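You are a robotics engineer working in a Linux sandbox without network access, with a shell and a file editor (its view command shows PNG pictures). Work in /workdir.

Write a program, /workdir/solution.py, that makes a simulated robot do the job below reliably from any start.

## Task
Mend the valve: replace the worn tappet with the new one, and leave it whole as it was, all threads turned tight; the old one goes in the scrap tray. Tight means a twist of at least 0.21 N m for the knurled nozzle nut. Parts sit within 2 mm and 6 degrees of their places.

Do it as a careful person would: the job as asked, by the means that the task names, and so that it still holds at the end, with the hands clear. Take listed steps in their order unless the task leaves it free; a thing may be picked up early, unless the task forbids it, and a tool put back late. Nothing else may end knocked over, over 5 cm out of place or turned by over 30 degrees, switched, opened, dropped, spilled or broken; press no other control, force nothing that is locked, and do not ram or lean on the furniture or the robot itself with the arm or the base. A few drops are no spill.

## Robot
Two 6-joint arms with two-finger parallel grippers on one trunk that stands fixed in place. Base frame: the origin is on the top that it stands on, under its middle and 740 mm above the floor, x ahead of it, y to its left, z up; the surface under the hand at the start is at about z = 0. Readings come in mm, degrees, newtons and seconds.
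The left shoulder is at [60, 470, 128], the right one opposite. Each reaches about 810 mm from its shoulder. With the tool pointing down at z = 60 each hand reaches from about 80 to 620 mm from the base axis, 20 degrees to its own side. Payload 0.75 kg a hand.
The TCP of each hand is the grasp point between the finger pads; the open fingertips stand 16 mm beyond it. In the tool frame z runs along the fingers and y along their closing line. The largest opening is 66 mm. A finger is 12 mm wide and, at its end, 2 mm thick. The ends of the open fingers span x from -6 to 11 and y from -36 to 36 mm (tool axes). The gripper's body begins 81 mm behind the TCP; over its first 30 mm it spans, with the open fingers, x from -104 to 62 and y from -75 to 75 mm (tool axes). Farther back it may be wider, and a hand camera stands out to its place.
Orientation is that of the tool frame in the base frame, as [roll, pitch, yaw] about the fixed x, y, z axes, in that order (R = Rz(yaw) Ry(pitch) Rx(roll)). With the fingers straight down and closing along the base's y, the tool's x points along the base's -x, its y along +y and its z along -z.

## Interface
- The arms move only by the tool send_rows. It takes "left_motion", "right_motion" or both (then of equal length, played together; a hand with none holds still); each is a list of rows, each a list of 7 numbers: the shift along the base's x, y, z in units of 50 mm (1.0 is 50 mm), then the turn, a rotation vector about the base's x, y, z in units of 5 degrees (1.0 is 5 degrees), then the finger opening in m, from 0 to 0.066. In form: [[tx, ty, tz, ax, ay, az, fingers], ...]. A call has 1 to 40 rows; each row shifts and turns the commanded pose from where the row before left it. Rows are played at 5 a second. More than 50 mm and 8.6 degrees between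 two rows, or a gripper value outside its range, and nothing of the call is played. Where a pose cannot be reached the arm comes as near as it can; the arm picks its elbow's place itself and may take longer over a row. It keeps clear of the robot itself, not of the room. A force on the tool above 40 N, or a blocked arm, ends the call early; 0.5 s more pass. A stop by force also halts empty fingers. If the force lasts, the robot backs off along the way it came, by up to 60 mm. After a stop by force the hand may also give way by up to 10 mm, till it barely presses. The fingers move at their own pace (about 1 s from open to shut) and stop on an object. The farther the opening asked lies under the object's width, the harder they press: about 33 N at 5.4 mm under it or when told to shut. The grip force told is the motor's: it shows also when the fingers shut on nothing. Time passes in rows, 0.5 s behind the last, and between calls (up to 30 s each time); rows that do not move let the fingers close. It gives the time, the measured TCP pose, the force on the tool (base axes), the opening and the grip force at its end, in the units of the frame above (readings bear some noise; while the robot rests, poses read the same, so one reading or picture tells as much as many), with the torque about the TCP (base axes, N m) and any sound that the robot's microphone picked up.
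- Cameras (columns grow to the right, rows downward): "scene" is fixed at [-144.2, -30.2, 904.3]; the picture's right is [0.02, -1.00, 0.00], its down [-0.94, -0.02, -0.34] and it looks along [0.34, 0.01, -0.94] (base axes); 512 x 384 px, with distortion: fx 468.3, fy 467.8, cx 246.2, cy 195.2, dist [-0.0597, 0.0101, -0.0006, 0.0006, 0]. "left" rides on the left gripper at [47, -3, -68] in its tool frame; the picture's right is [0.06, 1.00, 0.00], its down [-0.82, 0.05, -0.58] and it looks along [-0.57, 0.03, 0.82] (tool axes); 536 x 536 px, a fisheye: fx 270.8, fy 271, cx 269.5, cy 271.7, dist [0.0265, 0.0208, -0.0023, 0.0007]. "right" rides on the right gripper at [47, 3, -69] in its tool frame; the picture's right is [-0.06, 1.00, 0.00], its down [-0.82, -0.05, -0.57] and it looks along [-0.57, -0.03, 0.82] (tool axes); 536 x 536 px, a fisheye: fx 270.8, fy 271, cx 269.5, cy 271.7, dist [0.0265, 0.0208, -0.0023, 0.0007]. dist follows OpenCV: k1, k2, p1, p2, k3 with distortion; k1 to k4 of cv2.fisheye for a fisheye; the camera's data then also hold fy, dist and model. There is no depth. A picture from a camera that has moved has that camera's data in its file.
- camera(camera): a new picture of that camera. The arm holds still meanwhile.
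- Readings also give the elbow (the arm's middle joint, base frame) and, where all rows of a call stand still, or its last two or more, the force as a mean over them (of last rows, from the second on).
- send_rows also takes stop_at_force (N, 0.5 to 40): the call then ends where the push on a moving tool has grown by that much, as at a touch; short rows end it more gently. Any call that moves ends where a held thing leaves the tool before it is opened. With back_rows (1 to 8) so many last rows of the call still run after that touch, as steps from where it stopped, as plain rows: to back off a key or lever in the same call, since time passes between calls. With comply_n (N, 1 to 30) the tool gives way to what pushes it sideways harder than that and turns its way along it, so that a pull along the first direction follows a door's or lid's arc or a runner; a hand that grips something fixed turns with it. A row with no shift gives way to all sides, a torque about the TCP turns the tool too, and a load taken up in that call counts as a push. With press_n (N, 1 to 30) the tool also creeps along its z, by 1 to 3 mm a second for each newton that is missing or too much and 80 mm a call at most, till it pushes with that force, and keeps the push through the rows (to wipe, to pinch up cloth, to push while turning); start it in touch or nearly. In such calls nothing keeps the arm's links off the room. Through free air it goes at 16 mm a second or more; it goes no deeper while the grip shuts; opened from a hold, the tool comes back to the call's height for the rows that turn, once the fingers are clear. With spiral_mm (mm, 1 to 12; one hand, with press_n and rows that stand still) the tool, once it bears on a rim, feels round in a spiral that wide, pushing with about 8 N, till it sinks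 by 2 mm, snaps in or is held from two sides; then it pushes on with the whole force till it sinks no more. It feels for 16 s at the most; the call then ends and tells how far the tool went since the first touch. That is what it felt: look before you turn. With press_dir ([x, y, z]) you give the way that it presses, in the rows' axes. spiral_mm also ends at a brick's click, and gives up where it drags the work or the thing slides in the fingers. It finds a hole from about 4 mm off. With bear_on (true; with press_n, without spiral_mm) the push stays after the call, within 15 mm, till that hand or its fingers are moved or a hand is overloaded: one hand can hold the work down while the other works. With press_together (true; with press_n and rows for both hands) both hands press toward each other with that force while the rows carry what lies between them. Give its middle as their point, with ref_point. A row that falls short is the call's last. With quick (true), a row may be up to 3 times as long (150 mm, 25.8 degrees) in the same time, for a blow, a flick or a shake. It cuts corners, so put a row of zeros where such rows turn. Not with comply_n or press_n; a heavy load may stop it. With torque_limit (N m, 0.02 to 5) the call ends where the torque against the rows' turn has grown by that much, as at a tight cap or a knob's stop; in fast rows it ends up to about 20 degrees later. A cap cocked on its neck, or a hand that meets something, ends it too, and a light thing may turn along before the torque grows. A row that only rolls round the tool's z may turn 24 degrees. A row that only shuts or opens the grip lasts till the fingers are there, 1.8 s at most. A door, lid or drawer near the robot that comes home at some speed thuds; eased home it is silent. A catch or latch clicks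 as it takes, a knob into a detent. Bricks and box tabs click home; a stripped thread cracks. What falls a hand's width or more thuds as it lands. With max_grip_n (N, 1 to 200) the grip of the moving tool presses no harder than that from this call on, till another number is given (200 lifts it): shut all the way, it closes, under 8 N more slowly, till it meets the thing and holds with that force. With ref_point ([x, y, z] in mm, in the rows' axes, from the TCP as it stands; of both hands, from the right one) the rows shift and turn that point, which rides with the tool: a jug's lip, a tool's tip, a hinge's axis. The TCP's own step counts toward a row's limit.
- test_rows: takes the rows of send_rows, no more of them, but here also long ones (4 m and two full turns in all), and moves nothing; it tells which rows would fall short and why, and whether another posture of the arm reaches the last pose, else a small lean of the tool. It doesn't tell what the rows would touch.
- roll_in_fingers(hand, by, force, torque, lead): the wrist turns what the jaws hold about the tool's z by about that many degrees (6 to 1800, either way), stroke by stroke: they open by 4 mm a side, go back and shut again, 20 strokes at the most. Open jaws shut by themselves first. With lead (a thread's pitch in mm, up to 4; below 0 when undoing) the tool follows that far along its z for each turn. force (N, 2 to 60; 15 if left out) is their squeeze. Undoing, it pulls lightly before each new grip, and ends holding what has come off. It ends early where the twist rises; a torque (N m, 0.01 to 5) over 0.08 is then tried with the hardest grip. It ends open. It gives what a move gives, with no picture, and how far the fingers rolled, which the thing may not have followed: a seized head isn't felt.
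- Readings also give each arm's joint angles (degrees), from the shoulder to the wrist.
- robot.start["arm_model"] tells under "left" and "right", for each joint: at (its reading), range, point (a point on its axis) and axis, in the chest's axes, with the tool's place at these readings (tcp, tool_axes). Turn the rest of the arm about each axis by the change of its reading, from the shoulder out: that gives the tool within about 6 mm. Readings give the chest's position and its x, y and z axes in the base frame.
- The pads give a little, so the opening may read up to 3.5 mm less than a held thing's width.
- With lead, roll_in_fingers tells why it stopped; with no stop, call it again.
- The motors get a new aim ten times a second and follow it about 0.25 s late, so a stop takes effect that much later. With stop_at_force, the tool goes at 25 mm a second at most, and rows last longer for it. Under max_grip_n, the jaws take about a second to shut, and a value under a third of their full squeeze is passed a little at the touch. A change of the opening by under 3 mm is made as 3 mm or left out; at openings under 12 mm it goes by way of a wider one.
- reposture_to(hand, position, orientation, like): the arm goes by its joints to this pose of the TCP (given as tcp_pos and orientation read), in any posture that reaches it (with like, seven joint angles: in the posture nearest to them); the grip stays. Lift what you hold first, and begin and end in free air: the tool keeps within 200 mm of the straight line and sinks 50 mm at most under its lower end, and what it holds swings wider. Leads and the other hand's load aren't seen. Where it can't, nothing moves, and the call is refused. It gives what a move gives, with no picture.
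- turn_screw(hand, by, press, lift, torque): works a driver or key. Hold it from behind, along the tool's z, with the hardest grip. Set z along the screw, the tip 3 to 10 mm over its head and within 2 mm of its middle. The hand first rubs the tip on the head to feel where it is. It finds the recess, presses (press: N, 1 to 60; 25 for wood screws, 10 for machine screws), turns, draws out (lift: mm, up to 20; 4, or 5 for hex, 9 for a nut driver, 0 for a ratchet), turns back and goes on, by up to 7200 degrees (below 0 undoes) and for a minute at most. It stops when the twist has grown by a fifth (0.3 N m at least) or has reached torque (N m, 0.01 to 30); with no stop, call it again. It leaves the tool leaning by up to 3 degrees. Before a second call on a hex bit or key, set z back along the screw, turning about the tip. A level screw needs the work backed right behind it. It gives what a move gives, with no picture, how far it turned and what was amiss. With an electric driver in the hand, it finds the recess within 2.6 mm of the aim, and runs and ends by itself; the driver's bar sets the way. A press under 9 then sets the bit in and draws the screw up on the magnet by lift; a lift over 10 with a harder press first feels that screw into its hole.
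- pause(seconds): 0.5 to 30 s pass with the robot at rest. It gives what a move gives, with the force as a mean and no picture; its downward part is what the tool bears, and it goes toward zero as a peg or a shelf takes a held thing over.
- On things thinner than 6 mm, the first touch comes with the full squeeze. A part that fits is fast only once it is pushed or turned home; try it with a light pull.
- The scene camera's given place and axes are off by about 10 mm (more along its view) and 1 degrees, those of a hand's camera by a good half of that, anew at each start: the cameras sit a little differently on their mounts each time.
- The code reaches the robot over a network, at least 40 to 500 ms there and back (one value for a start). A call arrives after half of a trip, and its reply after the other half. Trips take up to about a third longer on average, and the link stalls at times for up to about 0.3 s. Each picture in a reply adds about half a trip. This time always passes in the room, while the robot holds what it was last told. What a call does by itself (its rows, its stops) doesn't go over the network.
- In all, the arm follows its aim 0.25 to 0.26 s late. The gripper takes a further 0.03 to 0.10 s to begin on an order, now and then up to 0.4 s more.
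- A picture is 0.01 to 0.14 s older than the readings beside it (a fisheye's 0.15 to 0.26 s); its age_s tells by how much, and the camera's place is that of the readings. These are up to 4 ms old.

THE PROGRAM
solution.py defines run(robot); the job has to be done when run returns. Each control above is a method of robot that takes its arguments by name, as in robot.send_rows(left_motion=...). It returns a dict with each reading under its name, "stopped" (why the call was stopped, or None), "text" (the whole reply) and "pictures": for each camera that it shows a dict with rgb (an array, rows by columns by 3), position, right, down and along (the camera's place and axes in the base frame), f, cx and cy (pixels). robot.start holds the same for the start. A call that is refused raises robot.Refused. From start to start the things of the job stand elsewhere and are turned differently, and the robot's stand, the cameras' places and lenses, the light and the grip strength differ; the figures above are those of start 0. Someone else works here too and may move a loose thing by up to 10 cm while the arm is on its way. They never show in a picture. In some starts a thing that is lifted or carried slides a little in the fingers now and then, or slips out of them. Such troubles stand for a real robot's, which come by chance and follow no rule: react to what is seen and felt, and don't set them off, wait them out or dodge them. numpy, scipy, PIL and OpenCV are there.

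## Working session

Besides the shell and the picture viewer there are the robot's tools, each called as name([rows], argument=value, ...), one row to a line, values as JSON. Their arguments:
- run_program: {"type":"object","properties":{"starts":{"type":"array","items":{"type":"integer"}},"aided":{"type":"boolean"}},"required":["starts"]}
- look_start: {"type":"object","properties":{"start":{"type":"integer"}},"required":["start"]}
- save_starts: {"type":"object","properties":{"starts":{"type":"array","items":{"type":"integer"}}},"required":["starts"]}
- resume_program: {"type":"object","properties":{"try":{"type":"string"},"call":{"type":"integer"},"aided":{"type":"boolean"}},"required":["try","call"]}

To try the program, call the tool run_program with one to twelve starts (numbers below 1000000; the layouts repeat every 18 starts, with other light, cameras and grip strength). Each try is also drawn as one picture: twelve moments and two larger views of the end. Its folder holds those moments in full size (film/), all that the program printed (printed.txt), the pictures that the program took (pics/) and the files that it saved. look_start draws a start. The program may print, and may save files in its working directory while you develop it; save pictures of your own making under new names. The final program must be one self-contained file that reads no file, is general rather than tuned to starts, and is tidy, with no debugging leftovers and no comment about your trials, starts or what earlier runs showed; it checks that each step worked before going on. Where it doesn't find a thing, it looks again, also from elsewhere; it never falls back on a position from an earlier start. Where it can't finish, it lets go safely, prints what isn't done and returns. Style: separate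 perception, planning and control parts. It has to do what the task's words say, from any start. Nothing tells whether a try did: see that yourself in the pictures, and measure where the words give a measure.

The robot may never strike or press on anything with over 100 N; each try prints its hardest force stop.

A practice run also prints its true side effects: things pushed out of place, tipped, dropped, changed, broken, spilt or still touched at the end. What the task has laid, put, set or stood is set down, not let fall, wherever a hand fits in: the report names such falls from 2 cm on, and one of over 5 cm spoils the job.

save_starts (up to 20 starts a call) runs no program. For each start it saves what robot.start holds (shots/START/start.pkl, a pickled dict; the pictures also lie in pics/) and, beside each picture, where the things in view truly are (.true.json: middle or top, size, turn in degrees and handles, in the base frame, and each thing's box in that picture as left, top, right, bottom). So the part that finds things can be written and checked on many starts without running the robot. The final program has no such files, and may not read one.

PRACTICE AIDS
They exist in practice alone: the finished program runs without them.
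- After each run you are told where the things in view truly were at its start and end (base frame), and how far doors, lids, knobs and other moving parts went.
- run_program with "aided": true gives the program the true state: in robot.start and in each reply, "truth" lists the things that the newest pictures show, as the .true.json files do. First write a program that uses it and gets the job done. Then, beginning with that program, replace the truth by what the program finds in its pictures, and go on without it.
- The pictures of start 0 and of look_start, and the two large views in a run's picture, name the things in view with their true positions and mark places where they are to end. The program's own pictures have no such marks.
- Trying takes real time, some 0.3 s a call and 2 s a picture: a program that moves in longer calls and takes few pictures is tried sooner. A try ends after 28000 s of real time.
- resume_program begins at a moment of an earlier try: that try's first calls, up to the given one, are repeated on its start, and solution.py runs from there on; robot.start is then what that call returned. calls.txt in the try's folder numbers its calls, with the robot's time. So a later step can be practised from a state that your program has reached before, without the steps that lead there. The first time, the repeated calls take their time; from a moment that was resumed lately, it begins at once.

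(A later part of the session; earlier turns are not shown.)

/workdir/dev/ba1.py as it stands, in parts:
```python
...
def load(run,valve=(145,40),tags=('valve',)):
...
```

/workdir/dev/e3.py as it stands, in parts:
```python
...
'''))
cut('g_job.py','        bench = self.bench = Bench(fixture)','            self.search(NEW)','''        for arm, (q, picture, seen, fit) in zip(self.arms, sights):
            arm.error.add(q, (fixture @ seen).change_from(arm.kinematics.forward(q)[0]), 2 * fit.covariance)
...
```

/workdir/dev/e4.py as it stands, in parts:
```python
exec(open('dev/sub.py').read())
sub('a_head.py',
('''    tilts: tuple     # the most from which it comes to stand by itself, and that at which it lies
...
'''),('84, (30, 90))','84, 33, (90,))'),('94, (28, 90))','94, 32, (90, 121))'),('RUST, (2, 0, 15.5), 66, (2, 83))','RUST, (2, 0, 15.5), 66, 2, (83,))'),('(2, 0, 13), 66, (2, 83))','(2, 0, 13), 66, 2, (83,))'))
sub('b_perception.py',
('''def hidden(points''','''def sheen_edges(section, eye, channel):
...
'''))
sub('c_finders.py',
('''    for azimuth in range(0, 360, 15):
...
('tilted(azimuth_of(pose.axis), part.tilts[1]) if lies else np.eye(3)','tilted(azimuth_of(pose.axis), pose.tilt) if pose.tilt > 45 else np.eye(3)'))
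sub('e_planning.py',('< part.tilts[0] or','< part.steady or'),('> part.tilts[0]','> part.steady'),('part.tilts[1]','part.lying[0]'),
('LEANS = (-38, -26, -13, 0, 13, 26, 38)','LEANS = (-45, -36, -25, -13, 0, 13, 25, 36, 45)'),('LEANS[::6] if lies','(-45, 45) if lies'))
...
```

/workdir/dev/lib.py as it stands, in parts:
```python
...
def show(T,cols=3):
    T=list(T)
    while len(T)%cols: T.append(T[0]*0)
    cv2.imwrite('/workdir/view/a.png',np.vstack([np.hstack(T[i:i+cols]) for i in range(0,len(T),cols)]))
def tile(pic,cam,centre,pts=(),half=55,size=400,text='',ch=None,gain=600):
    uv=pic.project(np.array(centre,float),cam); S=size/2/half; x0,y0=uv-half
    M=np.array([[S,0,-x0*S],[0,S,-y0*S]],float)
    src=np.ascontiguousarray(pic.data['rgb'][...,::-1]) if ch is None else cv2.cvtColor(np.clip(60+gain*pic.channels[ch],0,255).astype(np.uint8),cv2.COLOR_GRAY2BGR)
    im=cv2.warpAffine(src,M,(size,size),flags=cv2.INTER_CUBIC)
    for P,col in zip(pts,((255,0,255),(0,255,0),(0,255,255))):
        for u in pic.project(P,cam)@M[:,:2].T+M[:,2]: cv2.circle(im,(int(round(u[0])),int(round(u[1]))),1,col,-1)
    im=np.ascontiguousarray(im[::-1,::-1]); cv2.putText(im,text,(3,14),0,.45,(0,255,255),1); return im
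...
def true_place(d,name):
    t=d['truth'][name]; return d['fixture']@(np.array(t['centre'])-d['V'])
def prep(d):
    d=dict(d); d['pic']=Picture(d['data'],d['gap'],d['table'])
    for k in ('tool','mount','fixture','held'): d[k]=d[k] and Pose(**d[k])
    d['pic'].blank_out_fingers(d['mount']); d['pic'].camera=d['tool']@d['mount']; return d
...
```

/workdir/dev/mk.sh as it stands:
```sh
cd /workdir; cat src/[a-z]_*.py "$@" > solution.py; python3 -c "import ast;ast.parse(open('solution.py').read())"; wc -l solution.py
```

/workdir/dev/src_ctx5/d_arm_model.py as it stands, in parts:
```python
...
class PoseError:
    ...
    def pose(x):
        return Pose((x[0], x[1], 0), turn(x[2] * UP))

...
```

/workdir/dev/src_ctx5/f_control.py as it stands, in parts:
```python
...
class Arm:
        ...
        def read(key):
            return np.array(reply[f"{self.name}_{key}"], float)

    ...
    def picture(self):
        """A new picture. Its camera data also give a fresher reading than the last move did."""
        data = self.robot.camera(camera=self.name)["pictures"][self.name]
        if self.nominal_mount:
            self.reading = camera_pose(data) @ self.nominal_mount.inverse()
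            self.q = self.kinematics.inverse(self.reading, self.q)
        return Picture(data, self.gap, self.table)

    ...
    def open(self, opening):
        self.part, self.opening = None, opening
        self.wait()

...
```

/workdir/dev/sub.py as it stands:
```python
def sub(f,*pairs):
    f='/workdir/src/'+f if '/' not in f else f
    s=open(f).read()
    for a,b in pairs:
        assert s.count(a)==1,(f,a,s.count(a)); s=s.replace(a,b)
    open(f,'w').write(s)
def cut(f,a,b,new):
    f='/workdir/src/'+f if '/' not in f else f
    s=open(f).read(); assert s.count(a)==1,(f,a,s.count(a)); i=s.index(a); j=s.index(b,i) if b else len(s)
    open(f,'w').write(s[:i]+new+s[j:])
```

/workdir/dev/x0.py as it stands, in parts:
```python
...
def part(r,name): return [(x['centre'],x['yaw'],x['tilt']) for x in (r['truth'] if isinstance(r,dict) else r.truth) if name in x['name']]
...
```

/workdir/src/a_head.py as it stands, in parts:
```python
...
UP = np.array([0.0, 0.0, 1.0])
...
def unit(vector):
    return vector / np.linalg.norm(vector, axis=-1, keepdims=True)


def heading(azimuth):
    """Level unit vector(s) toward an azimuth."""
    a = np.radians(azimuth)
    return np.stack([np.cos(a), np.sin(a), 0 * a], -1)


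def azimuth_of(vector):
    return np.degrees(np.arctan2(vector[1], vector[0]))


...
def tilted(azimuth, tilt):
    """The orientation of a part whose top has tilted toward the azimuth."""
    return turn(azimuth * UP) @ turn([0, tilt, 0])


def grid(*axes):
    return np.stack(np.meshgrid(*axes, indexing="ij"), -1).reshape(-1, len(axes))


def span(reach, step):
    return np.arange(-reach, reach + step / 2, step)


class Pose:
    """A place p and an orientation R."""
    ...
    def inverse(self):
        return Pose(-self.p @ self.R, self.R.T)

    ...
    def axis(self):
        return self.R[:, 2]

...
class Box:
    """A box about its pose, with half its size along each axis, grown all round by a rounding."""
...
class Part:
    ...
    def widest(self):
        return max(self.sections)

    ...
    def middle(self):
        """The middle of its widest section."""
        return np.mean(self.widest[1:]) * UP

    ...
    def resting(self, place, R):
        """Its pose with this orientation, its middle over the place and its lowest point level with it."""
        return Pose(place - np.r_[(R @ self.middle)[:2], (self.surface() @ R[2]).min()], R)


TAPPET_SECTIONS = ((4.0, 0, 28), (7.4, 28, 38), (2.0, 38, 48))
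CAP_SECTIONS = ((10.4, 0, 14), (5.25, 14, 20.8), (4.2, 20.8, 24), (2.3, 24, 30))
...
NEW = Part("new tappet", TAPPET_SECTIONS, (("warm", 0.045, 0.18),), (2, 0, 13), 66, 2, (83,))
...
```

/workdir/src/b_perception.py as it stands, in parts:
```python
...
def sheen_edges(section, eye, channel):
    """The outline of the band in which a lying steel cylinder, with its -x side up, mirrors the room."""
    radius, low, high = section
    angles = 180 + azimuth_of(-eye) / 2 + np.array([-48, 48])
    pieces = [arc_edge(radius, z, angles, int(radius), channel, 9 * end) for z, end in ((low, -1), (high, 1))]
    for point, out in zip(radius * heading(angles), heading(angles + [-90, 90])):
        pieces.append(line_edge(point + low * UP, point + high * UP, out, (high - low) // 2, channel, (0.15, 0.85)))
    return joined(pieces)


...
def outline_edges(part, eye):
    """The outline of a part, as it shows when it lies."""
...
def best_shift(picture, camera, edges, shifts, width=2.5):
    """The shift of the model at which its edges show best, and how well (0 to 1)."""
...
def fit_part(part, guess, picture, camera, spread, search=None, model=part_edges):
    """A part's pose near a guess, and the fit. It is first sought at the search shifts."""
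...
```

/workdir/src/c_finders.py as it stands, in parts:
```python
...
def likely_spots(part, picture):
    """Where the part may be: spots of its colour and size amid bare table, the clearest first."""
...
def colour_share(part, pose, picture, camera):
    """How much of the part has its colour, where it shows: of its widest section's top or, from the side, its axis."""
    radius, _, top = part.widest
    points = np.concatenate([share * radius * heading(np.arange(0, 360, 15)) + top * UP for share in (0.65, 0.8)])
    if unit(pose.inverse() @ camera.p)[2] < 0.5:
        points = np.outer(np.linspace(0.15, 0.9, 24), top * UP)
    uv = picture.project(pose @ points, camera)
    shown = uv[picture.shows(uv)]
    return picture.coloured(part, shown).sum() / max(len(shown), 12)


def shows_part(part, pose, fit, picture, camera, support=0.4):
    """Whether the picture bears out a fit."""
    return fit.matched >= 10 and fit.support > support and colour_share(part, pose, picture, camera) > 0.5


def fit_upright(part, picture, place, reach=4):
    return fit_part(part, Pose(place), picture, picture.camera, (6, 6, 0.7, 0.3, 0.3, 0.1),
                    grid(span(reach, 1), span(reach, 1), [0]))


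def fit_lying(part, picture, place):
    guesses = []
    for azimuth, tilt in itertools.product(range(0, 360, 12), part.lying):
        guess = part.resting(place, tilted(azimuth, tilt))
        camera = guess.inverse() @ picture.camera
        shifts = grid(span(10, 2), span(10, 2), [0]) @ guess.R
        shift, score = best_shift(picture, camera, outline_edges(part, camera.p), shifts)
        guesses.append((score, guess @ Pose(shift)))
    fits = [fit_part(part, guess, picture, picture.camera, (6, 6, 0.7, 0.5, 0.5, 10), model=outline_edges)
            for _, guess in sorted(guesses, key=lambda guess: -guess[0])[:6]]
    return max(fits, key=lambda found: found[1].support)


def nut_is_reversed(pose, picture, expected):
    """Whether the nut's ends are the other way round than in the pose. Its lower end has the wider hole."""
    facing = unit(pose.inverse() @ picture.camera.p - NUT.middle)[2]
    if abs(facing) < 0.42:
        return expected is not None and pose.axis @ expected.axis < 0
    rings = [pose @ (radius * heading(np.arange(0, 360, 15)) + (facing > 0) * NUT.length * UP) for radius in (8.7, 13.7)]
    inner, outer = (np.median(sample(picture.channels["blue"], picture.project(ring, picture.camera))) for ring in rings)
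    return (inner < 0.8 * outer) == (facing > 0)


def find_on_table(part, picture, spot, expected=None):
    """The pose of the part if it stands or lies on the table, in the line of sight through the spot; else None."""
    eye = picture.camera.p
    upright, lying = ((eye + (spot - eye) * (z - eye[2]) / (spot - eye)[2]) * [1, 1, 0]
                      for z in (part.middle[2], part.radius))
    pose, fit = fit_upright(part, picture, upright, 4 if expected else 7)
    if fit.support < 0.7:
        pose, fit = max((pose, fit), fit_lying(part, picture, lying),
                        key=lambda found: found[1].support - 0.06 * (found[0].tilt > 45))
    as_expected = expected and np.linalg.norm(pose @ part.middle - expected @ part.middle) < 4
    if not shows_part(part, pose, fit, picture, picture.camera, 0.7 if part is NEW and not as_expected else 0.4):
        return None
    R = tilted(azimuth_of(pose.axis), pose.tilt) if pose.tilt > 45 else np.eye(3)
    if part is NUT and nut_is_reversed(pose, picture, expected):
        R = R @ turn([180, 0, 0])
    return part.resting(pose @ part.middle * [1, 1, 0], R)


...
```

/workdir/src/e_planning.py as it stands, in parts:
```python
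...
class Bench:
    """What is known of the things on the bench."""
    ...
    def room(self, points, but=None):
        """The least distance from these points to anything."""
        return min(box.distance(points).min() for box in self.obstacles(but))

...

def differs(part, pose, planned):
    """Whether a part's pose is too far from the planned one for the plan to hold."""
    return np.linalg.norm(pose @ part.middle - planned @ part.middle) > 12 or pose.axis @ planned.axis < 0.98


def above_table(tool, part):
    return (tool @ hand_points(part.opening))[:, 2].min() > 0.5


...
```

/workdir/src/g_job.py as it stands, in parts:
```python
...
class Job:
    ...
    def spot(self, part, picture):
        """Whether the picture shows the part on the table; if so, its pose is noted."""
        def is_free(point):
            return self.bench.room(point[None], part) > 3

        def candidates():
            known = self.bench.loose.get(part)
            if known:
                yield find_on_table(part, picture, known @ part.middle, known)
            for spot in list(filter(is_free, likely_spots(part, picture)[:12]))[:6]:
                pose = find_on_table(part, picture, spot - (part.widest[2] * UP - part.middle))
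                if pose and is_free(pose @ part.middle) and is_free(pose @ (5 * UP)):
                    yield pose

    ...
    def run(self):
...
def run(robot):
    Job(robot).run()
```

```bash
cd /workdir && cat dev/stage.py dev/harness.py dev/t45.py dev/t46.py dev/t49.py dev/sub.py dev/ev.sh dev/lg.sh; ls runs | tail -20
```

```text
# practice only: puts parts into awkward states, then lets the job go on
_rng = [None]; _STAGED = set()
def _topple(job, arm):
    part = arm.part; rng = _rng[0]; b = job.bench
    for _ in range(3000):
        place = np.array([rng.uniform(10, 230), arm.side * rng.uniform(-40, 290), 0]); az = arm.side * rng.uniform(-190, 70); lean = rng.choice([-40, 52])
        tool = release_pose(part, arm.held, place, az, lean)
        if part is CAP and lean < 0: continue
        if part is NUT: lean = 58; tool = release_pose(part, arm.held, place, az, lean)
        tool = tool.shifted(max(6 - (tool @ hand_points(part.opening))[:, 2].min(), 1) * UP)
        if b.room((place + 10 * UP)[None]) > 40 and b.room_for_hand([tool, tool.shifted(60 * UP)], 60) > 15 and arm.reaches(job.route(arm, tool, az)): break
    job.travel(arm, tool.shifted(30 * UP), az); arm.move(tool, step=10); arm.open(60); arm.wait(8); arm.move(arm.pose.shifted(60 * UP))
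    job.hover(arm, place, 200, 0); say('STAGED', part.name, _true(part)); print('STAGED', part.name, *_true(part)[:2])
    job.search(part)
def _corner(job, arm):
    "stands the part close to the leaflet or the mast, as near as a straight hand gets, then pushes it on with the open finger"
    _topple(job, arm)
_park = Job.park
def _park2(job, arm):
    if arm.part not in _STAGED: _STAGED.add(arm.part); return _topple(job, arm)
    return _park(job, arm)
Job.park = _park2
_scrap = Job.scrap
def _scrap2(job, arm):
    if WORN not in _STAGED: job.park(arm); arm = job.fetch(WORN)
    return _scrap(job, arm)
Job.scrap = _scrap2
_ins = Job.insert_new_tappet
def insert_new_tappet(job):
    if NEW not in _STAGED: job.park(job.fetch(NEW))
    return _ins(job)
Job.insert_new_tappet = insert_new_tappet
_srv = Job.survey
def _srv2(job):
    _rng[0] = np.random.default_rng(int(abs(job.left.reading.p[0] * 10 + job.right.q[0] * 1000))); _srv(job)
Job.survey = _srv2


# ---- development harness
import pickle, traceback, functools
_LOG = []; _TRUTH = {}; _DATA = []; _DEPTH = [0]; _T = [0, 0]
def say(*a):
    if not _LOG: _LOG.append(open('log.txt', 'w'))
    print(f'{_T[1]:3d} {_T[0]:6.1f} ' + '  ' * _DEPTH[0], *a, file=_LOG[0], flush=True)
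_NAMES = {'knurled nozzle nut': 'nut', 'brass nozzle cap': 'cap'}
class _Robot:
    def __init__(s, robot): s.robot = robot; s.start = robot.start; s.Refused = robot.Refused; s.last = robot.start; s.seen(robot.start)
    def seen(s, r):
        if 't' in r: _T[0] = r['t']; s.last = r
        for x in r.get('truth') or []:
            if 'centre' not in x: continue
            n = _NAMES.get(x['name'], x['name']); old = _TRUTH.get(n); _TRUTH[n] = x
            held = [a.part.name for a in _JOB[0].arms if a.part] if _JOB else []
            if old and n not in held and (np.linalg.norm(np.subtract(old['centre'], x['centre'])) > 6 or abs(old['tilt'] - x['tilt']) > 6): say('!! MOVED', n, old['centre'], old['tilt'], '->', x['centre'], x['tilt'])
        if r.get('stopped'): say('!! STOPPED', r['stopped'][:150])
        ex = {k: v for k, v in r.items() if not k.startswith(('left', 'right', 'chest')) and k not in ('text', 't', 'truth', 'pictures', 'arm_model', 'stopped', 'taken') and v is not None}
        if ex: say('!! EXTRA', str(ex)[:300])
    def __getattr__(s, name):
        def call(**kw):
            r = getattr(s.robot, name)(**kw); _T[1] += 1; s.seen(r); _CALLS.append((name, kw, {k: v for k, v in r.items() if k not in ('pictures', 'truth')}, [(vars(a.command), a.trim.copy()) for a in _JOB[0].arms])); return r
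        return call
_JOB = []; _CALLS = []
def _true(part):
    x = _TRUTH.get(part.name)
    return (np.array(x['centre']), x['tilt'], x['yaw']) if x else (np.full(3, np.nan), 0, 0)
def _world(p):
    """my frame -> true frame, by the valve's axis"""
    f = _JOB[0].bench.fixture; return f.inverse() @ p + _V[0]
_V = []
def _state(arm):
    r = arm.robot.last; s = f"{arm.name[0]} F{r[arm.name + '_ft_force']} T{arm.twist} gap {arm.gap}"
    w, f = arm.lag(arm.q); s += f" lag{((arm.kinematics.inverse(arm.command, arm.q) - arm.q - w) / f).round(1)[:5]} trim{arm.trim[1:3].round(2)}"
    if _JOB and _JOB[0].bench and _V:
        p = arm.pose; s += f" tcp{_world(p.p).round(1)} tilt{np.degrees(np.arcsin(p.R[:2, 2])).round(1)} az{arm.azimuth:.0f}"
        if arm.part:
            c, t, y = _true(arm.part); e = p @ arm.held
            s += f" | {arm.part.name} low{_world(e.p).round(1)} tilt {e.tilt:.1f} true-est{(c - _world(e @ (arm.part.length / 2 * UP))).round(1)} truetilt {t} yaw {y}"
    return s
def _wrap(cls, name, after=None, enter=True):
    f = getattr(cls, name)
    @functools.wraps(f)
    def g(self, *a, **k):
        if enter: say(name, *[getattr(x, 'name', x) for x in a if isinstance(x, (Part, Arm, int, float, np.number))], *[f'az {x.azimuth:.0f} lean {x.lean} room {x.room:.0f}' for x in a if isinstance(x, Approach)]); _DEPTH[0] += 1
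        n0 = _T[1]
        try: out = f(self, *a, **k)
        except Exception as e:
            if enter: say('raises', repr(e))
            raise
        finally:
            if enter: _DEPTH[0] -= 1
        if after: after(self, out, _T[1] - n0, *a, **k)
        return out
    setattr(cls, name, g)
def _after_survey(job, *a):
    b = job.bench; t = _TRUTH.get('nut'); _V.append(np.array([*t['centre'][:2], 0]) if t else b.fixture.p)
    say('fixture', b.fixture.p.round(1), azimuth_of(b.fixture.R[:, 0]).round(1), 'true', _V[0], 'tray', b.tray and _world(b.tray.pose.p).round(), 'block', b.block and _world(b.block.pose.p).round(), 'leaflet', b.leaflet and _world(b.leaflet.pose.p).round(), 'new', _world(b.loose[NEW].p).round(1), _true(NEW)[0])
_fit_tool = fit_tool; _LASTFIT = [None]
def fit_tool(*a):
    _LASTFIT[0] = _fit_tool(*a); return _LASTFIT[0]
_fov = find_on_valve
def find_on_valve(part, *a):
    out = _fov(part, *a); say('on_valve', part.name, out and out.p[2].round(1), 'true', _true(part)[0][2] - part.length / 2); return out
_fit_part = fit_part
def fit_part(part, guess, *a, **k):
    pose, fit = _fit_part(part, guess, *a, **k)
    if k: return pose, fit
    say('  fit', part.name, fit.change.round(1), fit.matched, round(fit.support, 2)); return pose, fit
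def _after_look(job, pic, n, arm):
    f = _LASTFIT[0]; say(f'look #{len(_DATA)}', f.change.round(2), f.matched, round(f.support, 2), _state(arm))
    _DATA.append(dict(data=pic.data, gap=pic.gap, table=arm.table, hand=arm.name, tool=vars(arm.pose), mount=vars(arm.mount), fixture=vars(job.bench.fixture), V=_V[0] if _V else None, part=arm.part and arm.part.name, held=arm.part and vars(arm.held), truth=dict(_TRUTH), nut_home=job.nut_home, call=_T[1], loose={p.name: vars(v) for p, v in job.bench.loose.items()}))
for _n in ('rest', 'search', 'fetch', 'pick', 'park', 'scrap', 'take_off', 'draw_out', 'put_on', 'let_go', 'unscrew', 'run_down', 'tighten', 'first_sight', 'set_down', 'locate', 'recover', 'look_at_tray', 'reach_round_nut', 'stand_down', 'choose_grip'):
    if hasattr(Job, _n): _wrap(Job, _n)
_wrap(Job, 'survey', _after_survey)
_wrap(Job, 'look', _after_look, False)
_wrap(Job, 'spot', lambda job, out, n, part, pic: say('spot', part.name, out, *([_world(job.bench.loose[part] @ (part.length / 2 * UP)).round(1), f'tilt {job.bench.loose[part].tilt:.0f} to {azimuth_of(job.bench.loose[part].axis):.0f}', _true(part)] if out and _V else [])), False)
_wrap(Arm, 'settle', lambda arm, out, n, goal, tol=None, tip=np.zeros(3), **k: say('settle', n, arm.miss(goal, tip).round(1), _state(arm)), False)
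_wrap(Arm, 'slide', lambda arm, out, n, goal, tip=np.zeros(3), *a, **k: say('slide', round(out, 1), n, arm.miss(goal, tip).round(1), _state(arm)), False)
_wrap(Arm, 'move', lambda arm, out, n, *goals, **k: say('move', n, arm.miss(goals[-1], np.zeros(3)).round(1), _state(arm)), False)
_wrap(Arm, 'roll', lambda arm, out, n, angle, *a, **k: say('roll', round(angle), _state(arm)), False)
_wrap(Arm, 'grasp', lambda arm, out, n, *a: say('grasp', out, _state(arm), arm.part and arm.held.p.round(1)), False)
_wrap(Arm, 'reaches', lambda arm, out, n, *a: say('reaches', out), False)
_follow = Arm.follow
def _follow2(arm, path, extra=0.0, free=True):
    out = _follow(arm, path, extra, free)
    if not free and _VERBOSE: say('    step', _state(arm))
    return out
Arm.follow = _follow2; _VERBOSE = True
_init = Job.__init__
def _init2(job, robot): _init(job, robot); _JOB.append(job)
Job.__init__ = _init2
_run = run
def run(robot):
    np.set_printoptions(suppress=True, linewidth=250)
    try: _run(_Robot(robot))
    except Exception: say(traceback.format_exc()); print(traceback.format_exc()[-400:])
    finally:
        say('END', {k: (v['centre'], v['tilt']) for k, v in _TRUTH.items() if k in ('nut', 'cap', 'new tappet', 'worn tappet')})
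        pickle.dump(_DATA, open('looks.pkl', 'wb')); pickle.dump((_CALLS, {k: v for k, v in robot.start.items() if k != 'pictures'}), open('calls.pkl', 'wb'))
exec(open('/workdir/dev/lib.py').read())
import os,time
from collections import Counter
from multiprocessing import Pool
def judge(p,part,t):
    c=true_place(p,part.name); pic=p['pic']; t0=time.time()
    def verdict(pose):
        if pose is None: return 'none'
        e=np.linalg.norm((pose@(part.length/2*UP)-c)[:2])
        return 'ok' if e<6 and abs(pose.tilt-t['tilt'])<(25 if part is WORN else 10) else f'T{pose.tilt:.0f}' if e<25 else 'far'
    out='none'; az=None
    for k,s in enumerate(likely_spots(part,pic)[:8]):
        pose=find_on_table(part,pic,s-part.widest[2]*UP+part.middle)
        if pose:
            f=p['fixture'].inverse()@(pose@part.middle)
            if verdict(pose)=='far' and (f[0]>90 or np.linalg.norm(pose.p[:2])<45 or np.all(np.abs(f[:2])<[45,68]) or np.all(np.abs(f[:2]-[-10,200])<[27,48])): continue
            out=verdict(pose); az=round(azimuth_of(pose.axis)); break
    exp=None
    if t['tilt']<3:
        e=Pose(c*[1,1,0]); exp=verdict(find_on_table(part,pic,e@part.middle,e))
    return out,exp,az,time.time()-t0
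def work(run):
    R=[]
    for i,d in enumerate(pickle.load(open(f'runs/{run}/looks.pkl','rb'))):
        if d['V'] is None: continue
        p=None
        for n,part in PARTS.items():
            t=d['truth'].get(n)
            if not t or n==d['part'] or t['tilt']>3 or t['centre'][2]>30 or part is WORN: continue
            p=p or prep(d); c=true_place(p,n); pic=p['pic']; dist=np.linalg.norm(c-pic.camera.p)
            if dist>380 or pic.shows(pic.project(c+part.surface()-part.length/2*UP,pic.camera)).mean()<.7 or (i%2 and dist>200): continue
            R.append((n,'near' if dist<245 else 'far',*judge(p,part,t),run,i))
    return R
def work2(d):
    t=d['truth'][d['name']]
    return (d['name'],d['run'][-2:],t['tilt']),d['dist'],judge(prep(d),PARTS[d['name']],t)
if __name__=='__main__':
    with Pool(os.cpu_count()) as P:
        R=sum(P.map(work,[r for r in sorted(os.listdir('runs')) if r[:3] in sys.argv[1:]]),[])
        F=P.map(work2,[d for d in pickle.load(open('dev/fallen.pkl','rb'))+pickle.load(open('dev/fallen2.pkl','rb')) if d['truth'][d['name']]['tilt']!=147 and d['dist']<380 and d['truth'][d['name']]['centre'][2]<60])
    for k in sorted({r[:2] for r in R}): print(k,dict(Counter(r[2] for r in R if r[:2]==k)),'expected',dict(Counter(r[3] for r in R if r[:2]==k)))
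    print('wrong',[(r[0],r[2],r[3],r[-2][-2:],r[-1]) for r in R if {r[2],r[3]}-{'ok','none'}]); R and print('time',np.percentile([r[5] for r in R],[50,100]))
    for k in sorted({f[0] for f in F}): print(k,' '.join(f"{f[1]:.0f}:{f[2][2] if f[2][0]=='ok' else f[2][0]}" for f in sorted(F,key=lambda f:f[1]) if f[0]==k))
exec(open('/workdir/dev/lib.py').read())
T=[]; name=sys.argv[1]; part=PARTS[name]
D=[d for d in pickle.load(open('dev/fallen.pkl','rb'))+pickle.load(open('dev/fallen2.pkl','rb')) if d['name']==name and d['truth'][name]['centre'][2]<20 and d['truth'][name]['tilt']!=147]
for d in sorted(D,key=lambda d:d['dist'])[:int(sys.argv[2])]:
    p=prep(d); pic=p['pic']; c=true_place(p,name); S=likely_spots(part,pic); eye=pic.camera.p
    S=eye+(S-eye)*((part.radius-eye[2])/(S-eye)[:,2:]); k=np.linalg.norm(S-c,axis=1).argmin() if len(S) else None
    ok=k is not None and np.linalg.norm(S[k]-c)<25
    pose,fit=fit_lying(part,pic,(S[k] if ok else c)*[1,1,0])
    T.append(tile(pic,pic.camera,c,[pose@outline_edges(part,pose.inverse()@pic.camera.p).points],270*30/d['dist'],260,f'{k if ok else None} s{fit.support:.2f} n{fit.matched} c{colour_share(part,pose,pic,pic.camera):.2f} t{pose.tilt:.0f}/{d["truth"][name]["tilt"]}',ch=sys.argv[3],gain=float(sys.argv[4])))
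show(T,5)
exec(open('/workdir/dev/lib.py').read())
import os
D=[]
for run in sorted(os.listdir('runs')):
    if run[:3] not in sys.argv[1:]: continue
    L=pickle.load(open(f'runs/{run}/looks.pkl','rb')); cnt={}
    for i,d in enumerate(L):
        if d['V'] is None: continue
        p=None
        for n in PARTS:
            t=d['truth'].get(n)
            if not t or n==d['part'] or t['tilt']<60 or t['centre'][2]>20 or (n=='worn tappet' and t['centre'][2]>9): continue
            p=p or prep(d); c=true_place(p,n); uv=p['pic'].project(c,p['pic'].camera); dist=np.linalg.norm(c-p['pic'].camera.p)
            k=(n,round(dist/25)); 
            if p['pic'].shows(uv) and dist<380 and cnt.get(k,0)<2: D.append(dict(d,run=run,i=i,name=n,dist=dist)); cnt[k]=cnt.get(k,0)+1
pickle.dump(D,open('dev/fallen2.pkl','wb'))
from collections import Counter
print(Counter((d['run'][-2:],d['name'],d['truth'][d['name']]['tilt']) for d in D))
T=[]; seen={}
for d in sorted(D,key=lambda d:(d['run'],d['dist'])):
    k=(d['run'],d['name']); seen[k]=seen.get(k,0)+1
    if d['name']=='new tappet' and seen[k] in (1,3,5,8):
        p=prep(d)
        for ch in (None,'warm'): T.append(tile(p['pic'],p['pic'].camera,true_place(p,d['name']),[],270*36/d['dist'],170,f"{d['run'][-1:]} #{d['i']} d{d['dist']:.0f}",ch,1500))
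show(T,8)
def sub(f,*pairs):
    f='/workdir/src/'+f if '/' not in f else f
    s=open(f).read()
    for a,b in pairs:
        assert s.count(a)==1,(f,a,s.count(a)); s=s.replace(a,b)
    open(f,'w').write(s)
def cut(f,a,b,new):
    f='/workdir/src/'+f if '/' not in f else f
    s=open(f).read(); assert s.count(a)==1,(f,a,s.count(a)); i=s.index(a); j=s.index(b,i) if b else len(s)
    open(f,'w').write(s[:i]+new+s[j:])
# usage: ev.sh RUN from to -- events only
awk -v a=$2 -v b=$3 '$1>=a && $1<=b' /workdir/runs/$1/log.txt | grep -E "${4:-STAGED|spot.*True|pick |set_down|grasp|raises|MOVED|STOPPED|reaches False|search|slide|let_go|on_valve|locate}" | sed -E 's/^ *([0-9]+) +[0-9.]+ +/\1 /; s/ lag\[[^]]*\]//; s/ trim\[[^]]*\]//; s/ T[-0-9.]+//; s/ yaw [-0-9.]+//; s/array//; s/\[ +/[/g; s/ +\]/]/g; s/  +/ /g; s/\.0\b//g; s/\. / /g; s/\.\]/]/g; s/, / /g; s/new tappet/new/g; s/worn tappet/worn/g' | cut -c1-${W:-190}
# usage: lg.sh RUN from to [exclude-regex]  -- compact log view
awk -v a=$2 -v b=$3 '$1>=a && $1<=b' /workdir/runs/$1/log.txt | grep -v "${4:-NOTHING}" | sed -E 's/^ *([0-9]+) +[0-9.]+ +/\1 /; s/ lag\[[^]]*\]//; s/ trim\[[^]]*\]//; s/ gap [0-9.]+//; s/ yaw [-0-9.]+//; s/\[ +/[/g; s/ +\]/]/g; s/  +/ /g; s/\. /.0 /g; s/, / /g' | cut -c1-${W:-200}
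033_start63
033_start64
034_start65
034_start66
034_start67
034_start68
034_start69
034_start70
034_start71
034_start72
034_start73
034_start74
034_start75
034_start76
035_start69
035_start74
036_start1
036_start2
036_start3
036_start4
```

```bash
cd /workdir && cat dev/lib.py && python3 - <<'E'
exec(open('dev/sub.py').read())
sub('b_perception.py',("np.array([-48, 48])","np.array([-42, 42])"))
sub('c_finders.py',('''    """How much of the part has its colour, where it shows: of its widest section's top or, from the side, its axis."""
    radius, _, top = part.widest
    points = np.concatenate([share * radius * heading(np.arange(0, 360, 15)) + top * UP for share in (0.65, 0.8)])
    if unit(pose.inverse() @ camera.p)[2] < 0.5:
        points = np.outer(np.linspace(0.15, 0.9, 24), top * UP)
''','''    """How much of the part has its colour, where it shows: of its widest section's top or, from the side, its axis."""
    radius, _, top = part.widest
    points = np.concatenate([share * radius * heading(np.arange(0, 360, 15)) + top * UP for share in (0.65, 0.8)])
    if unit(pose.inverse() @ camera.p)[2] < 0.5 or camera is picture.camera and pose.tilt > 45:
        side = unit((pose.inverse() @ camera.p) * [1, 1, 0])
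        points = np.outer(np.linspace(0.15, 0.9, 24), top * UP) + part.sections[0][0] * side
'''),("range(0, 360, 12), part.lying","range(0, 360, 15), part.lying"),("key=lambda guess: -guess[0])[:6]]","key=lambda guess: -guess[0])[:8]]"))
E
sh dev/mk.sh; python3 dev/t45.py; python3 dev/t46.py "new tappet" 15 warm 1500
```

```text
import glob,pickle,sys,warnings
exec(''.join(open(f).read() for f in sorted(glob.glob('/workdir/src/[a-z]_*.py'))))
np.set_printoptions(suppress=True,linewidth=200,precision=2)
def campose(c):
    u,_,vt=np.linalg.svd(np.array([c['right'],c['down'],c['along']],float).T); return Pose(c['position'],u@vt)
def show(T,cols=3):
    T=list(T)
    while len(T)%cols: T.append(T[0]*0)
    cv2.imwrite('/workdir/view/a.png',np.vstack([np.hstack(T[i:i+cols]) for i in range(0,len(T),cols)]))
def tile(pic,cam,centre,pts=(),half=55,size=400,text='',ch=None,gain=600):
    uv=pic.project(np.array(centre,float),cam); S=size/2/half; x0,y0=uv-half
    M=np.array([[S,0,-x0*S],[0,S,-y0*S]],float)
    src=np.ascontiguousarray(pic.data['rgb'][...,::-1]) if ch is None else cv2.cvtColor(np.clip(60+gain*pic.channels[ch],0,255).astype(np.uint8),cv2.COLOR_GRAY2BGR)
    im=cv2.warpAffine(src,M,(size,size),flags=cv2.INTER_CUBIC)
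    for P,col in zip(pts,((255,0,255),(0,255,0),(0,255,255))):
        for u in pic.project(P,cam)@M[:,:2].T+M[:,2]: cv2.circle(im,(int(round(u[0])),int(round(u[1]))),1,col,-1)
    im=np.ascontiguousarray(im[::-1,::-1]); cv2.putText(im,text,(3,14),0,.45,(0,255,255),1); return im
PARTS={p.name:p for p in (NUT,CAP,WORN,NEW)}
def load_looks(run):
    out=[]
    for d in pickle.load(open(f'/workdir/runs/{run}/looks.pkl','rb')):
        d=dict(d); d['pic']=Picture(d['data'],d['gap'],d['table'])
        for k in ('tool','mount','fixture','held'): d[k]=d[k] and Pose(**d[k])
        d['pic'].blank_out_fingers(d['mount']); d['pic'].camera=d['tool']@d['mount']; out.append(d)
    return out
def true_place(d,name):
    t=d['truth'][name]; return d['fixture']@(np.array(t['centre'])-d['V'])
def prep(d):
    d=dict(d); d['pic']=Picture(d['data'],d['gap'],d['table'])
    for k in ('tool','mount','fixture','held'): d[k]=d[k] and Pose(**d[k])
    d['pic'].blank_out_fingers(d['mount']); d['pic'].camera=d['tool']@d['mount']; return d
def true_held(d):
    "true pose in the tool frame if it has not pivoted"
    part=PARTS[d['part']]; c=d['tool'].inverse()@true_place(d,d['part']); R=np.diag([-1,1,-1.])
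    return Pose(c-R@(part.length/2*UP),R)
1812 solution.py
wrong []
('cap', '46', 90) 155:12 197:11 201:13 206:13 208:11 217:T121 221:10 223:10 226:none 232:T0 236:12 241:T0 247:T0 255:5 261:T121 264:14 265:14 274:none 285:T121 297:none 344:T121 362:T121 364:2 377:13
('cap', 't1', 121) 154:138 162:138 226:T0 233:T0 240:T90 248:none 264:T0 267:T0 300:none 333:none 371:176 371:T121
('cap', 't2', 121) 238:128 246:124 264:T121 270:T90 357:T0 358:T0
('cap', 't3', 121) 99:-176 109:-175 174:T121 192:T90 263:T121 268:T90 373:T0 374:T0
('cap', 't4', 121) 201:-114 253:none 284:T90 351:T0 355:none 377:none
('new tappet', '45', 83) 156:none 198:113 204:none 224:none 229:none 256:none 258:none 269:none 270:none 271:none 274:none 281:none 302:none 311:116 323:none 345:T0 346:none
('new tappet', 't1', 83) 128:none 130:24 196:26 213:26 216:25 269:24 361:24 361:26
('new tappet', 't2', 83) 181:-87 182:-87 263:-87 289:-86
('new tappet', 't3', 83) 272:150 364:150
('new tappet', 't4', 83) 119:none 121:none 178:-172 180:-171 190:-171 205:-171 243:-171 262:-170 349:-170 349:-170
('nut', '45', 90) 146:61 146:-120 214:-121 215:60 250:60 251:60 252:60 258:59 276:60 284:60 284:60 287:60 290:60 306:61 314:60 318:59 328:58 335:none 342:-121 344:none 349:-117 371:60
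('nut', '46', 90) 138:77 147:-104 149:-103 150:77 217:77 217:-103 223:75 227:76 228:76 233:77 234:77 237:77 243:76 245:77 247:77 259:77 259:77 264:77 267:76 268:77 293:-104 295:none 303:77 315:76 317:none 318:76 348:-102 351:77 356:-106
('nut', '47', 90) 146:50 180:T90 199:none 214:49 214:-131 226:50 236:49 248:49 253:49 269:-131 296:49 305:51 329:-129 347:none 369:-130 378:-127
('nut', 't1', 90) 153:22 206:-156 258:-157 264:22 273:-159 301:21 308:20 374:27 375:-153
('nut', 't2', 90) 257:-178 295:2
('nut', 't3', 90) 259:-20 286:-20 372:-19 372:-19
('nut', 't4', 90) 148:-45 157:135 168:none 168:none 192:134 196:-45 217:-45 232:136 250:-44 270:135 362:-46 362:-46 363:135 364:-44
('worn tappet', '48', 83) 183:96 203:none 207:101 217:none 218:none 235:95 247:none 258:102 291:91 360:94 365:101 368:92 378:101
('worn tappet', '51', 107) 154:-53 155:-53 156:-54 164:-56 214:-50 223:-51 223:-52 224:-50 233:-50 285:-46 304:-28 305:-27 309:-48 328:-46 356:-50 379:-58
('worn tappet', 't1', 83) 136:-14 219:-20 276:-16 371:-15
('worn tappet', 't2', 83) 129:150 182:148 214:153 266:147 374:152 374:153
('worn tappet', 't3', 83) 128:144 204:141 269:T0
('worn tappet', 't4', 83) 117:165 178:164 202:168 257:T0 376:164 378:164
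```

View /workdir/view/a.png

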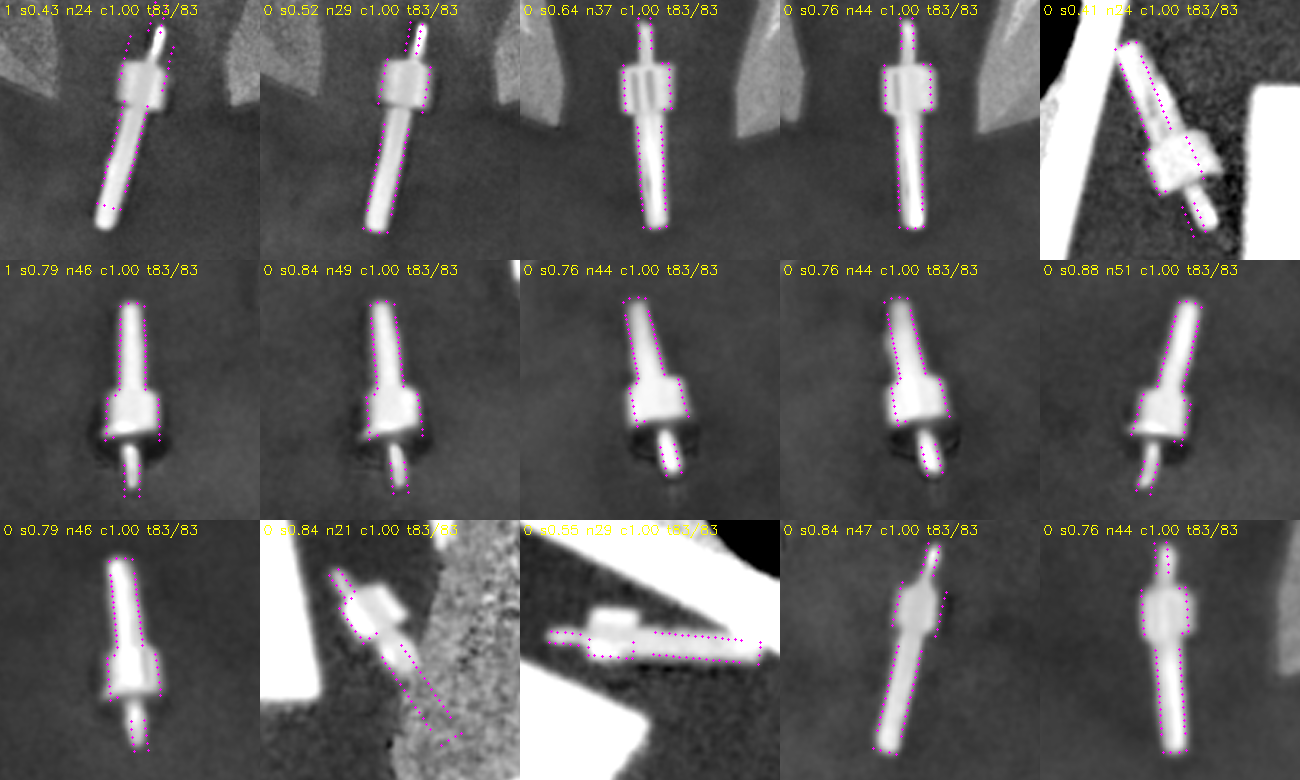

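```bash
cd /workdir && python3 - <<'E'
exec(open('dev/sub.py').read())
cut('c_finders.py','def fit_lying(','def nut_is_reversed','''def fits_lying(part, picture, place):
    """Fits of the part as it might lie about this place, from the guesses that show best."""
    guesses = []
    for azimuth, tilt in itertools.product(range(0, 360, 12), part.lying):
        guess = part.resting(place, tilted(azimuth, tilt))
        camera = guess.inverse() @ picture.camera
        shifts = grid(span(10, 2), span(10, 2), [0]) @ guess.R
        shift, score = best_shift(picture, camera, outline_edges(part, camera.p), shifts)
        guesses.append((score, guess @ Pose(shift)))
    return [fit_part(part, guess, picture, picture.camera, (6, 6, 0.7, 0.5, 0.5, 10), model=outline_edges)
            for _, guess in sorted(guesses, key=lambda guess: -guess[0])[:12]]


''')
cut('c_finders.py','def find_on_table(','    R = tilted(azimuth_of(pose.axis)','''def find_on_table(part, picture, spot, expected=None):
    """The pose of the part if it stands or lies on the table, in the line of sight through the spot; else None."""
    def as_expected(pose):
        return bool(expected) and not differs(part, pose, expected, 4)

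    eye = picture.camera.p
    upright, lying = ((eye + (spot - eye) * (z - eye[2]) / (spot - eye)[2]) * [1, 1, 0]
                      for z in (part.middle[2], part.radius))
    fits = [fit_upright(part, picture, upright, 4 if expected else 7)]
    if fits[0][1].support < 0.7:
        fits += fits_lying(part, picture, lying)
    pose, fit = max(fits, key=lambda found: found[1].support - 0.06 * (found[0].tilt > 45) + 0.1 * as_expected(found[0]))
    if not shows_part(part, pose, fit, picture, picture.camera, 0.7 if part is NEW and not as_expected(pose) else 0.4):
        return None
''')
cut('e_planning.py','def differs(','def above_table','')
sub('a_head.py',('''TAPPET_SECTIONS = (''','''def differs(part, pose, other, distance=12):
    """Whether two poses of a part are further apart than this, or clearly turned from each other."""
    return np.linalg.norm(pose @ part.middle - other @ part.middle) > distance or pose.axis @ other.axis < 0.98


TAPPET_SECTIONS = ('''))
E
cat > dev/t50.py <<'E'
# false lying/standing NEW finds
exec(open('/workdir/dev/lib.py').read())
import os
from multiprocessing import Pool
def work(run):
    R=[]
    for i,d in enumerate(pickle.load(open(f'runs/{run}/looks.pkl','rb'))):
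        if d['V'] is None or i%3 or d['part'] or d['tool']['p'][2]<170: continue
        p=prep(d); pic=p['pic']; part=NEW; c=true_place(p,part.name) if part.name in d['truth'] else np.zeros(3)
        b=Bench(p['fixture'],None,None,None); b.block=Box(p['fixture']@Pose((-10,200,17)),np.array([25,47,17]))
        b.tray=Box(p['fixture']@Pose((-10,-250,11)),np.array([65,65,11]))
        for s in [s for s in likely_spots(part,pic)[:12] if b.room(s[None])>3][:6]:
            s=s-(part.widest[2]*UP-part.middle); eye=pic.camera.p
            ly=(eye+(s-eye)*(part.radius-eye[2])/(s-eye)[2])*[1,1,0]
            pose,fit=max(fits_lying(part,pic,ly),key=lambda f:f[1].support)
            e=np.linalg.norm(pose@(24*UP)-c)
            if shows_part(part,pose,fit,pic,pic.camera,.4) and b.room(pose@np.array([part.middle,5*UP]))>3:
                R.append((run[-2:],i,'TRUE' if e<8 else 'near' if e<50 else 'false',round(fit.support,2),fit.matched,(pose@part.middle).round()[:2].tolist(),round(np.linalg.norm(pose.p-eye))))
    return R
if __name__=='__main__':
    with Pool(os.cpu_count()) as P: R=sum(P.map(work,[r for r in sorted(os.listdir('runs')) if r[:3] in sys.argv[1:]]),[])
    for k in ('TRUE','near','false'):
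        X=[r for r in R if r[2]==k]; print(k,len(X),np.histogram([r[3] for r in X],np.arange(.4,1.05,.1))[0])
    for r in sorted([r for r in R if r[2]=='false'],key=lambda r:-r[3])[:25]: print(r)
E
sh dev/mk.sh; time python3 dev/t50.py 033 036
```

```text
1814 solution.py
TRUE 85 [ 0  1  0 24 43 17]
near 24 [ 1  2 21  0  0  0]
false 17 [16  1  0  0  0  0]
('t1', 36, 'false', np.float64(0.51), 27, [-76.0, -14.0], 414)
('54', 18, 'false', np.float64(0.47), 22, [256.0, 165.0], 477)
('t3', 9, 'false', np.float64(0.47), 25, [276.0, -227.0], 385)
('54', 18, 'false', np.float64(0.43), 25, [281.0, -181.0], 352)
('64', 18, 'false', np.float64(0.43), 23, [93.0, -372.0], 329)
('t1', 27, 'false', np.float64(0.43), 25, [-56.0, -11.0], 438)
('t3', 21, 'false', np.float64(0.43), 23, [273.0, 142.0], 503)
('54', 18, 'false', np.float64(0.42), 22, [276.0, -237.0], 332)
('t1', 6, 'false', np.float64(0.42), 22, [98.0, 314.0], 372)
('t2', 27, 'false', np.float64(0.42), 22, [280.0, -128.0], 316)
('t4', 9, 'false', np.float64(0.42), 22, [212.0, -201.0], 339)
('53', 18, 'false', np.float64(0.41), 21, [251.0, 0.0], 390)
('64', 18, 'false', np.float64(0.41), 21, [273.0, -213.0], 312)
('t2', 9, 'false', np.float64(0.41), 24, [22.0, -71.0], 357)
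('t3', 21, 'false', np.float64(0.41), 24, [289.0, -241.0], 344)
('53', 18, 'false', np.float64(0.4), 17, [247.0, -81.0], 342)
('t3', 21, 'false', np.float64(0.4), 19, [279.0, -187.0], 327)
real	1m32.019s
user	1m48.289s
sys	0m1.340s
```

```bash
cd /workdir && python3 dev/t45.py | cut -c1-170 | grep -v "nut'"; W=170 sh dev/ev.sh 036_start2 0 999 "STAGED|spot new.*True|pick |raises|search" | tail -14; sh dev/mk.sh dev/harness.py dev/stage.py
```

```text
wrong []
('cap', '46', 90) 155:12 197:11 201:8 206:5 208:11 217:T121 221:6 223:9 226:none 232:T0 236:13 241:T0 247:T0 255:14 261:15 264:17 265:14 274:none 285:8 297:none 344:T121 
('cap', 't1', 121) 154:139 162:138 226:T0 233:T0 240:T90 248:none 264:T0 267:T0 300:none 333:none 371:T121 371:T121
('cap', 't2', 121) 238:T90 246:124 264:T121 270:T90 357:T0 358:T0
('cap', 't3', 121) 99:-176 109:-175 174:T121 192:T90 263:T121 268:T90 373:-151 374:T0
('cap', 't4', 121) 201:-114 253:T121 284:T90 351:T0 355:T0 377:none
('new tappet', '45', 83) 156:none 198:112 204:none 224:none 229:none 256:none 258:none 269:none 270:none 271:none 274:none 281:none 302:none 311:115 323:none 345:T0 346:n
('new tappet', 't1', 83) 128:none 130:24 196:26 213:25 216:25 269:24 361:23 361:25
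('new tappet', 't2', 83) 181:-86 182:-87 263:-86 289:-86
('new tappet', 't3', 83) 272:150 364:150
('new tappet', 't4', 83) 119:none 121:none 178:-172 180:-171 190:-171 205:-171 243:-171 262:-170 349:-170 349:-170
('worn tappet', '48', 83) 183:96 203:none 207:88 217:none 218:none 235:95 247:none 258:102 291:92 360:96 365:99 368:97 378:90
('worn tappet', '51', 107) 154:-53 155:-52 156:-54 164:-56 214:-50 223:-51 223:-51 224:-50 233:-50 285:-49 304:122 305:-45 309:-39 328:-47 356:-55 379:-58
('worn tappet', 't1', 83) 136:-14 219:-15 276:-19 371:-12
('worn tappet', 't2', 83) 129:149 182:153 214:153 266:147 374:153 374:148
('worn tappet', 't3', 83) 128:144 204:143 269:T0
('worn tappet', 't4', 83) 117:164 178:166 202:167 257:T0 376:165 378:165
234 search new
236 spot new True [231.4 -239.3 6.9] tilt 83 to -93 (([233. -237. 7]) 83 -149)
237 pick right new az 87 lean 38 room 16
240 spot new True [189.7 -78.3 24] tilt 0 to 0 (([233. -237. 7]) 83 -149)
241 pick right new az 0 lean 0 room 29
244 search new
246 spot new True [231.3 -239.2 6.9] tilt 83 to -94 (([233. -237. 7]) 83 -149)
247 pick right new az 86 lean 38 room 15
250 spot new True [-159.2 145.2 6.9] tilt 83 to -16 (([233. -237. 7]) 83 -149)
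252 pick left new az -16 lean -38 room 23
255 spot new True [56.1 14.4 6.9] tilt 83 to 157 (([233. -237. 7]) 83 -149)
255 spot new True [56.1 14.4 6.9] tilt 83 to 157 (([233. -237. 7]) 83 -149)
255 raises Failure('no hand can get at the new')
255 raises Failure('no hand can get at the new')
1952 solution.py
```

```bash
cd /workdir && grep -E "look #" runs/036_start2/log.txt | awk '$1>=240 && $1<=255 {print $1,$4}' | tr '\n' ' '; cat > dev/t51.py <<'E'
exec(open('/workdir/dev/lib.py').read())
L=pickle.load(open('runs/036_start2/looks.pkl','rb')); T=[]
for d in L:
    if d['call'] not in (240,250,255): continue
    p=prep(d); pic=p['pic']; part=NEW; b=Bench(p['fixture'],None,None,None)
    for s in [s for s in likely_spots(part,pic)[:12] if b.room(s[None])>3][:6]:
        pose=find_on_table(part,pic,s-(part.widest[2]*UP-part.middle))
        if pose: print(d['call'],pose.p.round(),pose.tilt)
    c={240:[189.7,-78.3,24],250:[-159,145,7],255:[56,14,7]}[d['call']]
    for ch in (None,'warm'): T.append(tile(pic,pic.camera,c,[],50,200,'',ch,1500))
show(T,6)
E
python3 dev/t51.py
```

```text
240 #38 244 #39 246 #40 250 #41 255 #42 240 [190. -81.   0.] 0.0
250 [ 225. -219.    4.] 82.99258565775094
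```

View /workdir/view/a.png

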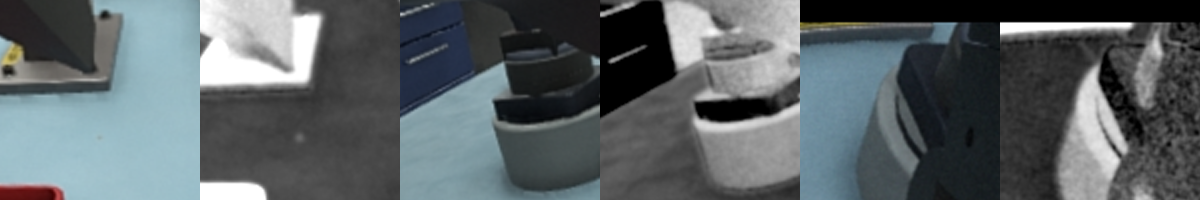

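```bash
cd /workdir && python3 - <<'E'
exec(open('dev/sub.py').read())
sub('g_job.py',('''        def is_free(point):
            return self.bench.room(point[None], part) > 3
''','''        def in_view(point):
            return self.bench.room(np.linspace(point, picture.camera.p, 40), part) > 2
'''),("list(filter(is_free, likely_spots","list(filter(in_view, likely_spots"),("if pose and is_free(pose @ part.middle) and is_free(pose @ (5 * UP)):","if pose and in_view(pose @ part.middle) and self.bench.room(pose @ [5 * UP], part) > 2:"))
sub('c_finders.py',('''    if not shows_part(part, pose, fit, picture, picture.camera, 0.7 if part is NEW and not as_expected(pose) else 0.4):
        return None
''','''    faint = part is NEW and not as_expected(pose) and (fit.support < 0.7 or fit.matched < 20)
    if faint or not shows_part(part, pose, fit, picture, picture.camera):
        return None
'''))
E
sh dev/mk.sh dev/harness.py dev/stage.py; python3 dev/t51.py; python3 dev/t45.py 033 | head -9
```

```text
1953 solution.py
250 [ 225. -219.    4.] 82.99258565775094
('cap', 'far') {'none': 11, 'ok': 16} expected {'ok': 27}
('cap', 'near') {'ok': 44, 'none': 2} expected {'ok': 46}
('new tappet', 'far') {'none': 10, 'ok': 25} expected {'ok': 32, 'none': 3}
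('new tappet', 'near') {'ok': 39, 'none': 2, 'T0': 1} expected {'ok': 41, 'T0': 1}
('nut', 'far') {'none': 2, 'ok': 11, 'T90': 3} expected {'ok': 16}
('nut', 'near') {'ok': 81, 'none': 4, 'T90': 1} expected {'ok': 86}
wrong [('nut', 'T90', 'ok', '57', 10), ('new tappet', 'T0', 'T0', '60', 17), ('nut', 'T90', 'ok', '61', 10), ('nut', 'T90', 'ok', '62', 10), ('nut', 'T90', 'ok', '62', 20)]
time [0.12 1.47]
('cap', '46', 90) 155:12 197:11 201:8 206:5 208:11 217:T121 221:6 223:9 226:none 232:T0 236:13 241:T0 247:T0 255:14 261:15 264:17 265:14 274:none 285:8 297:none 344:T121 362:T90 364:5 377:16
```

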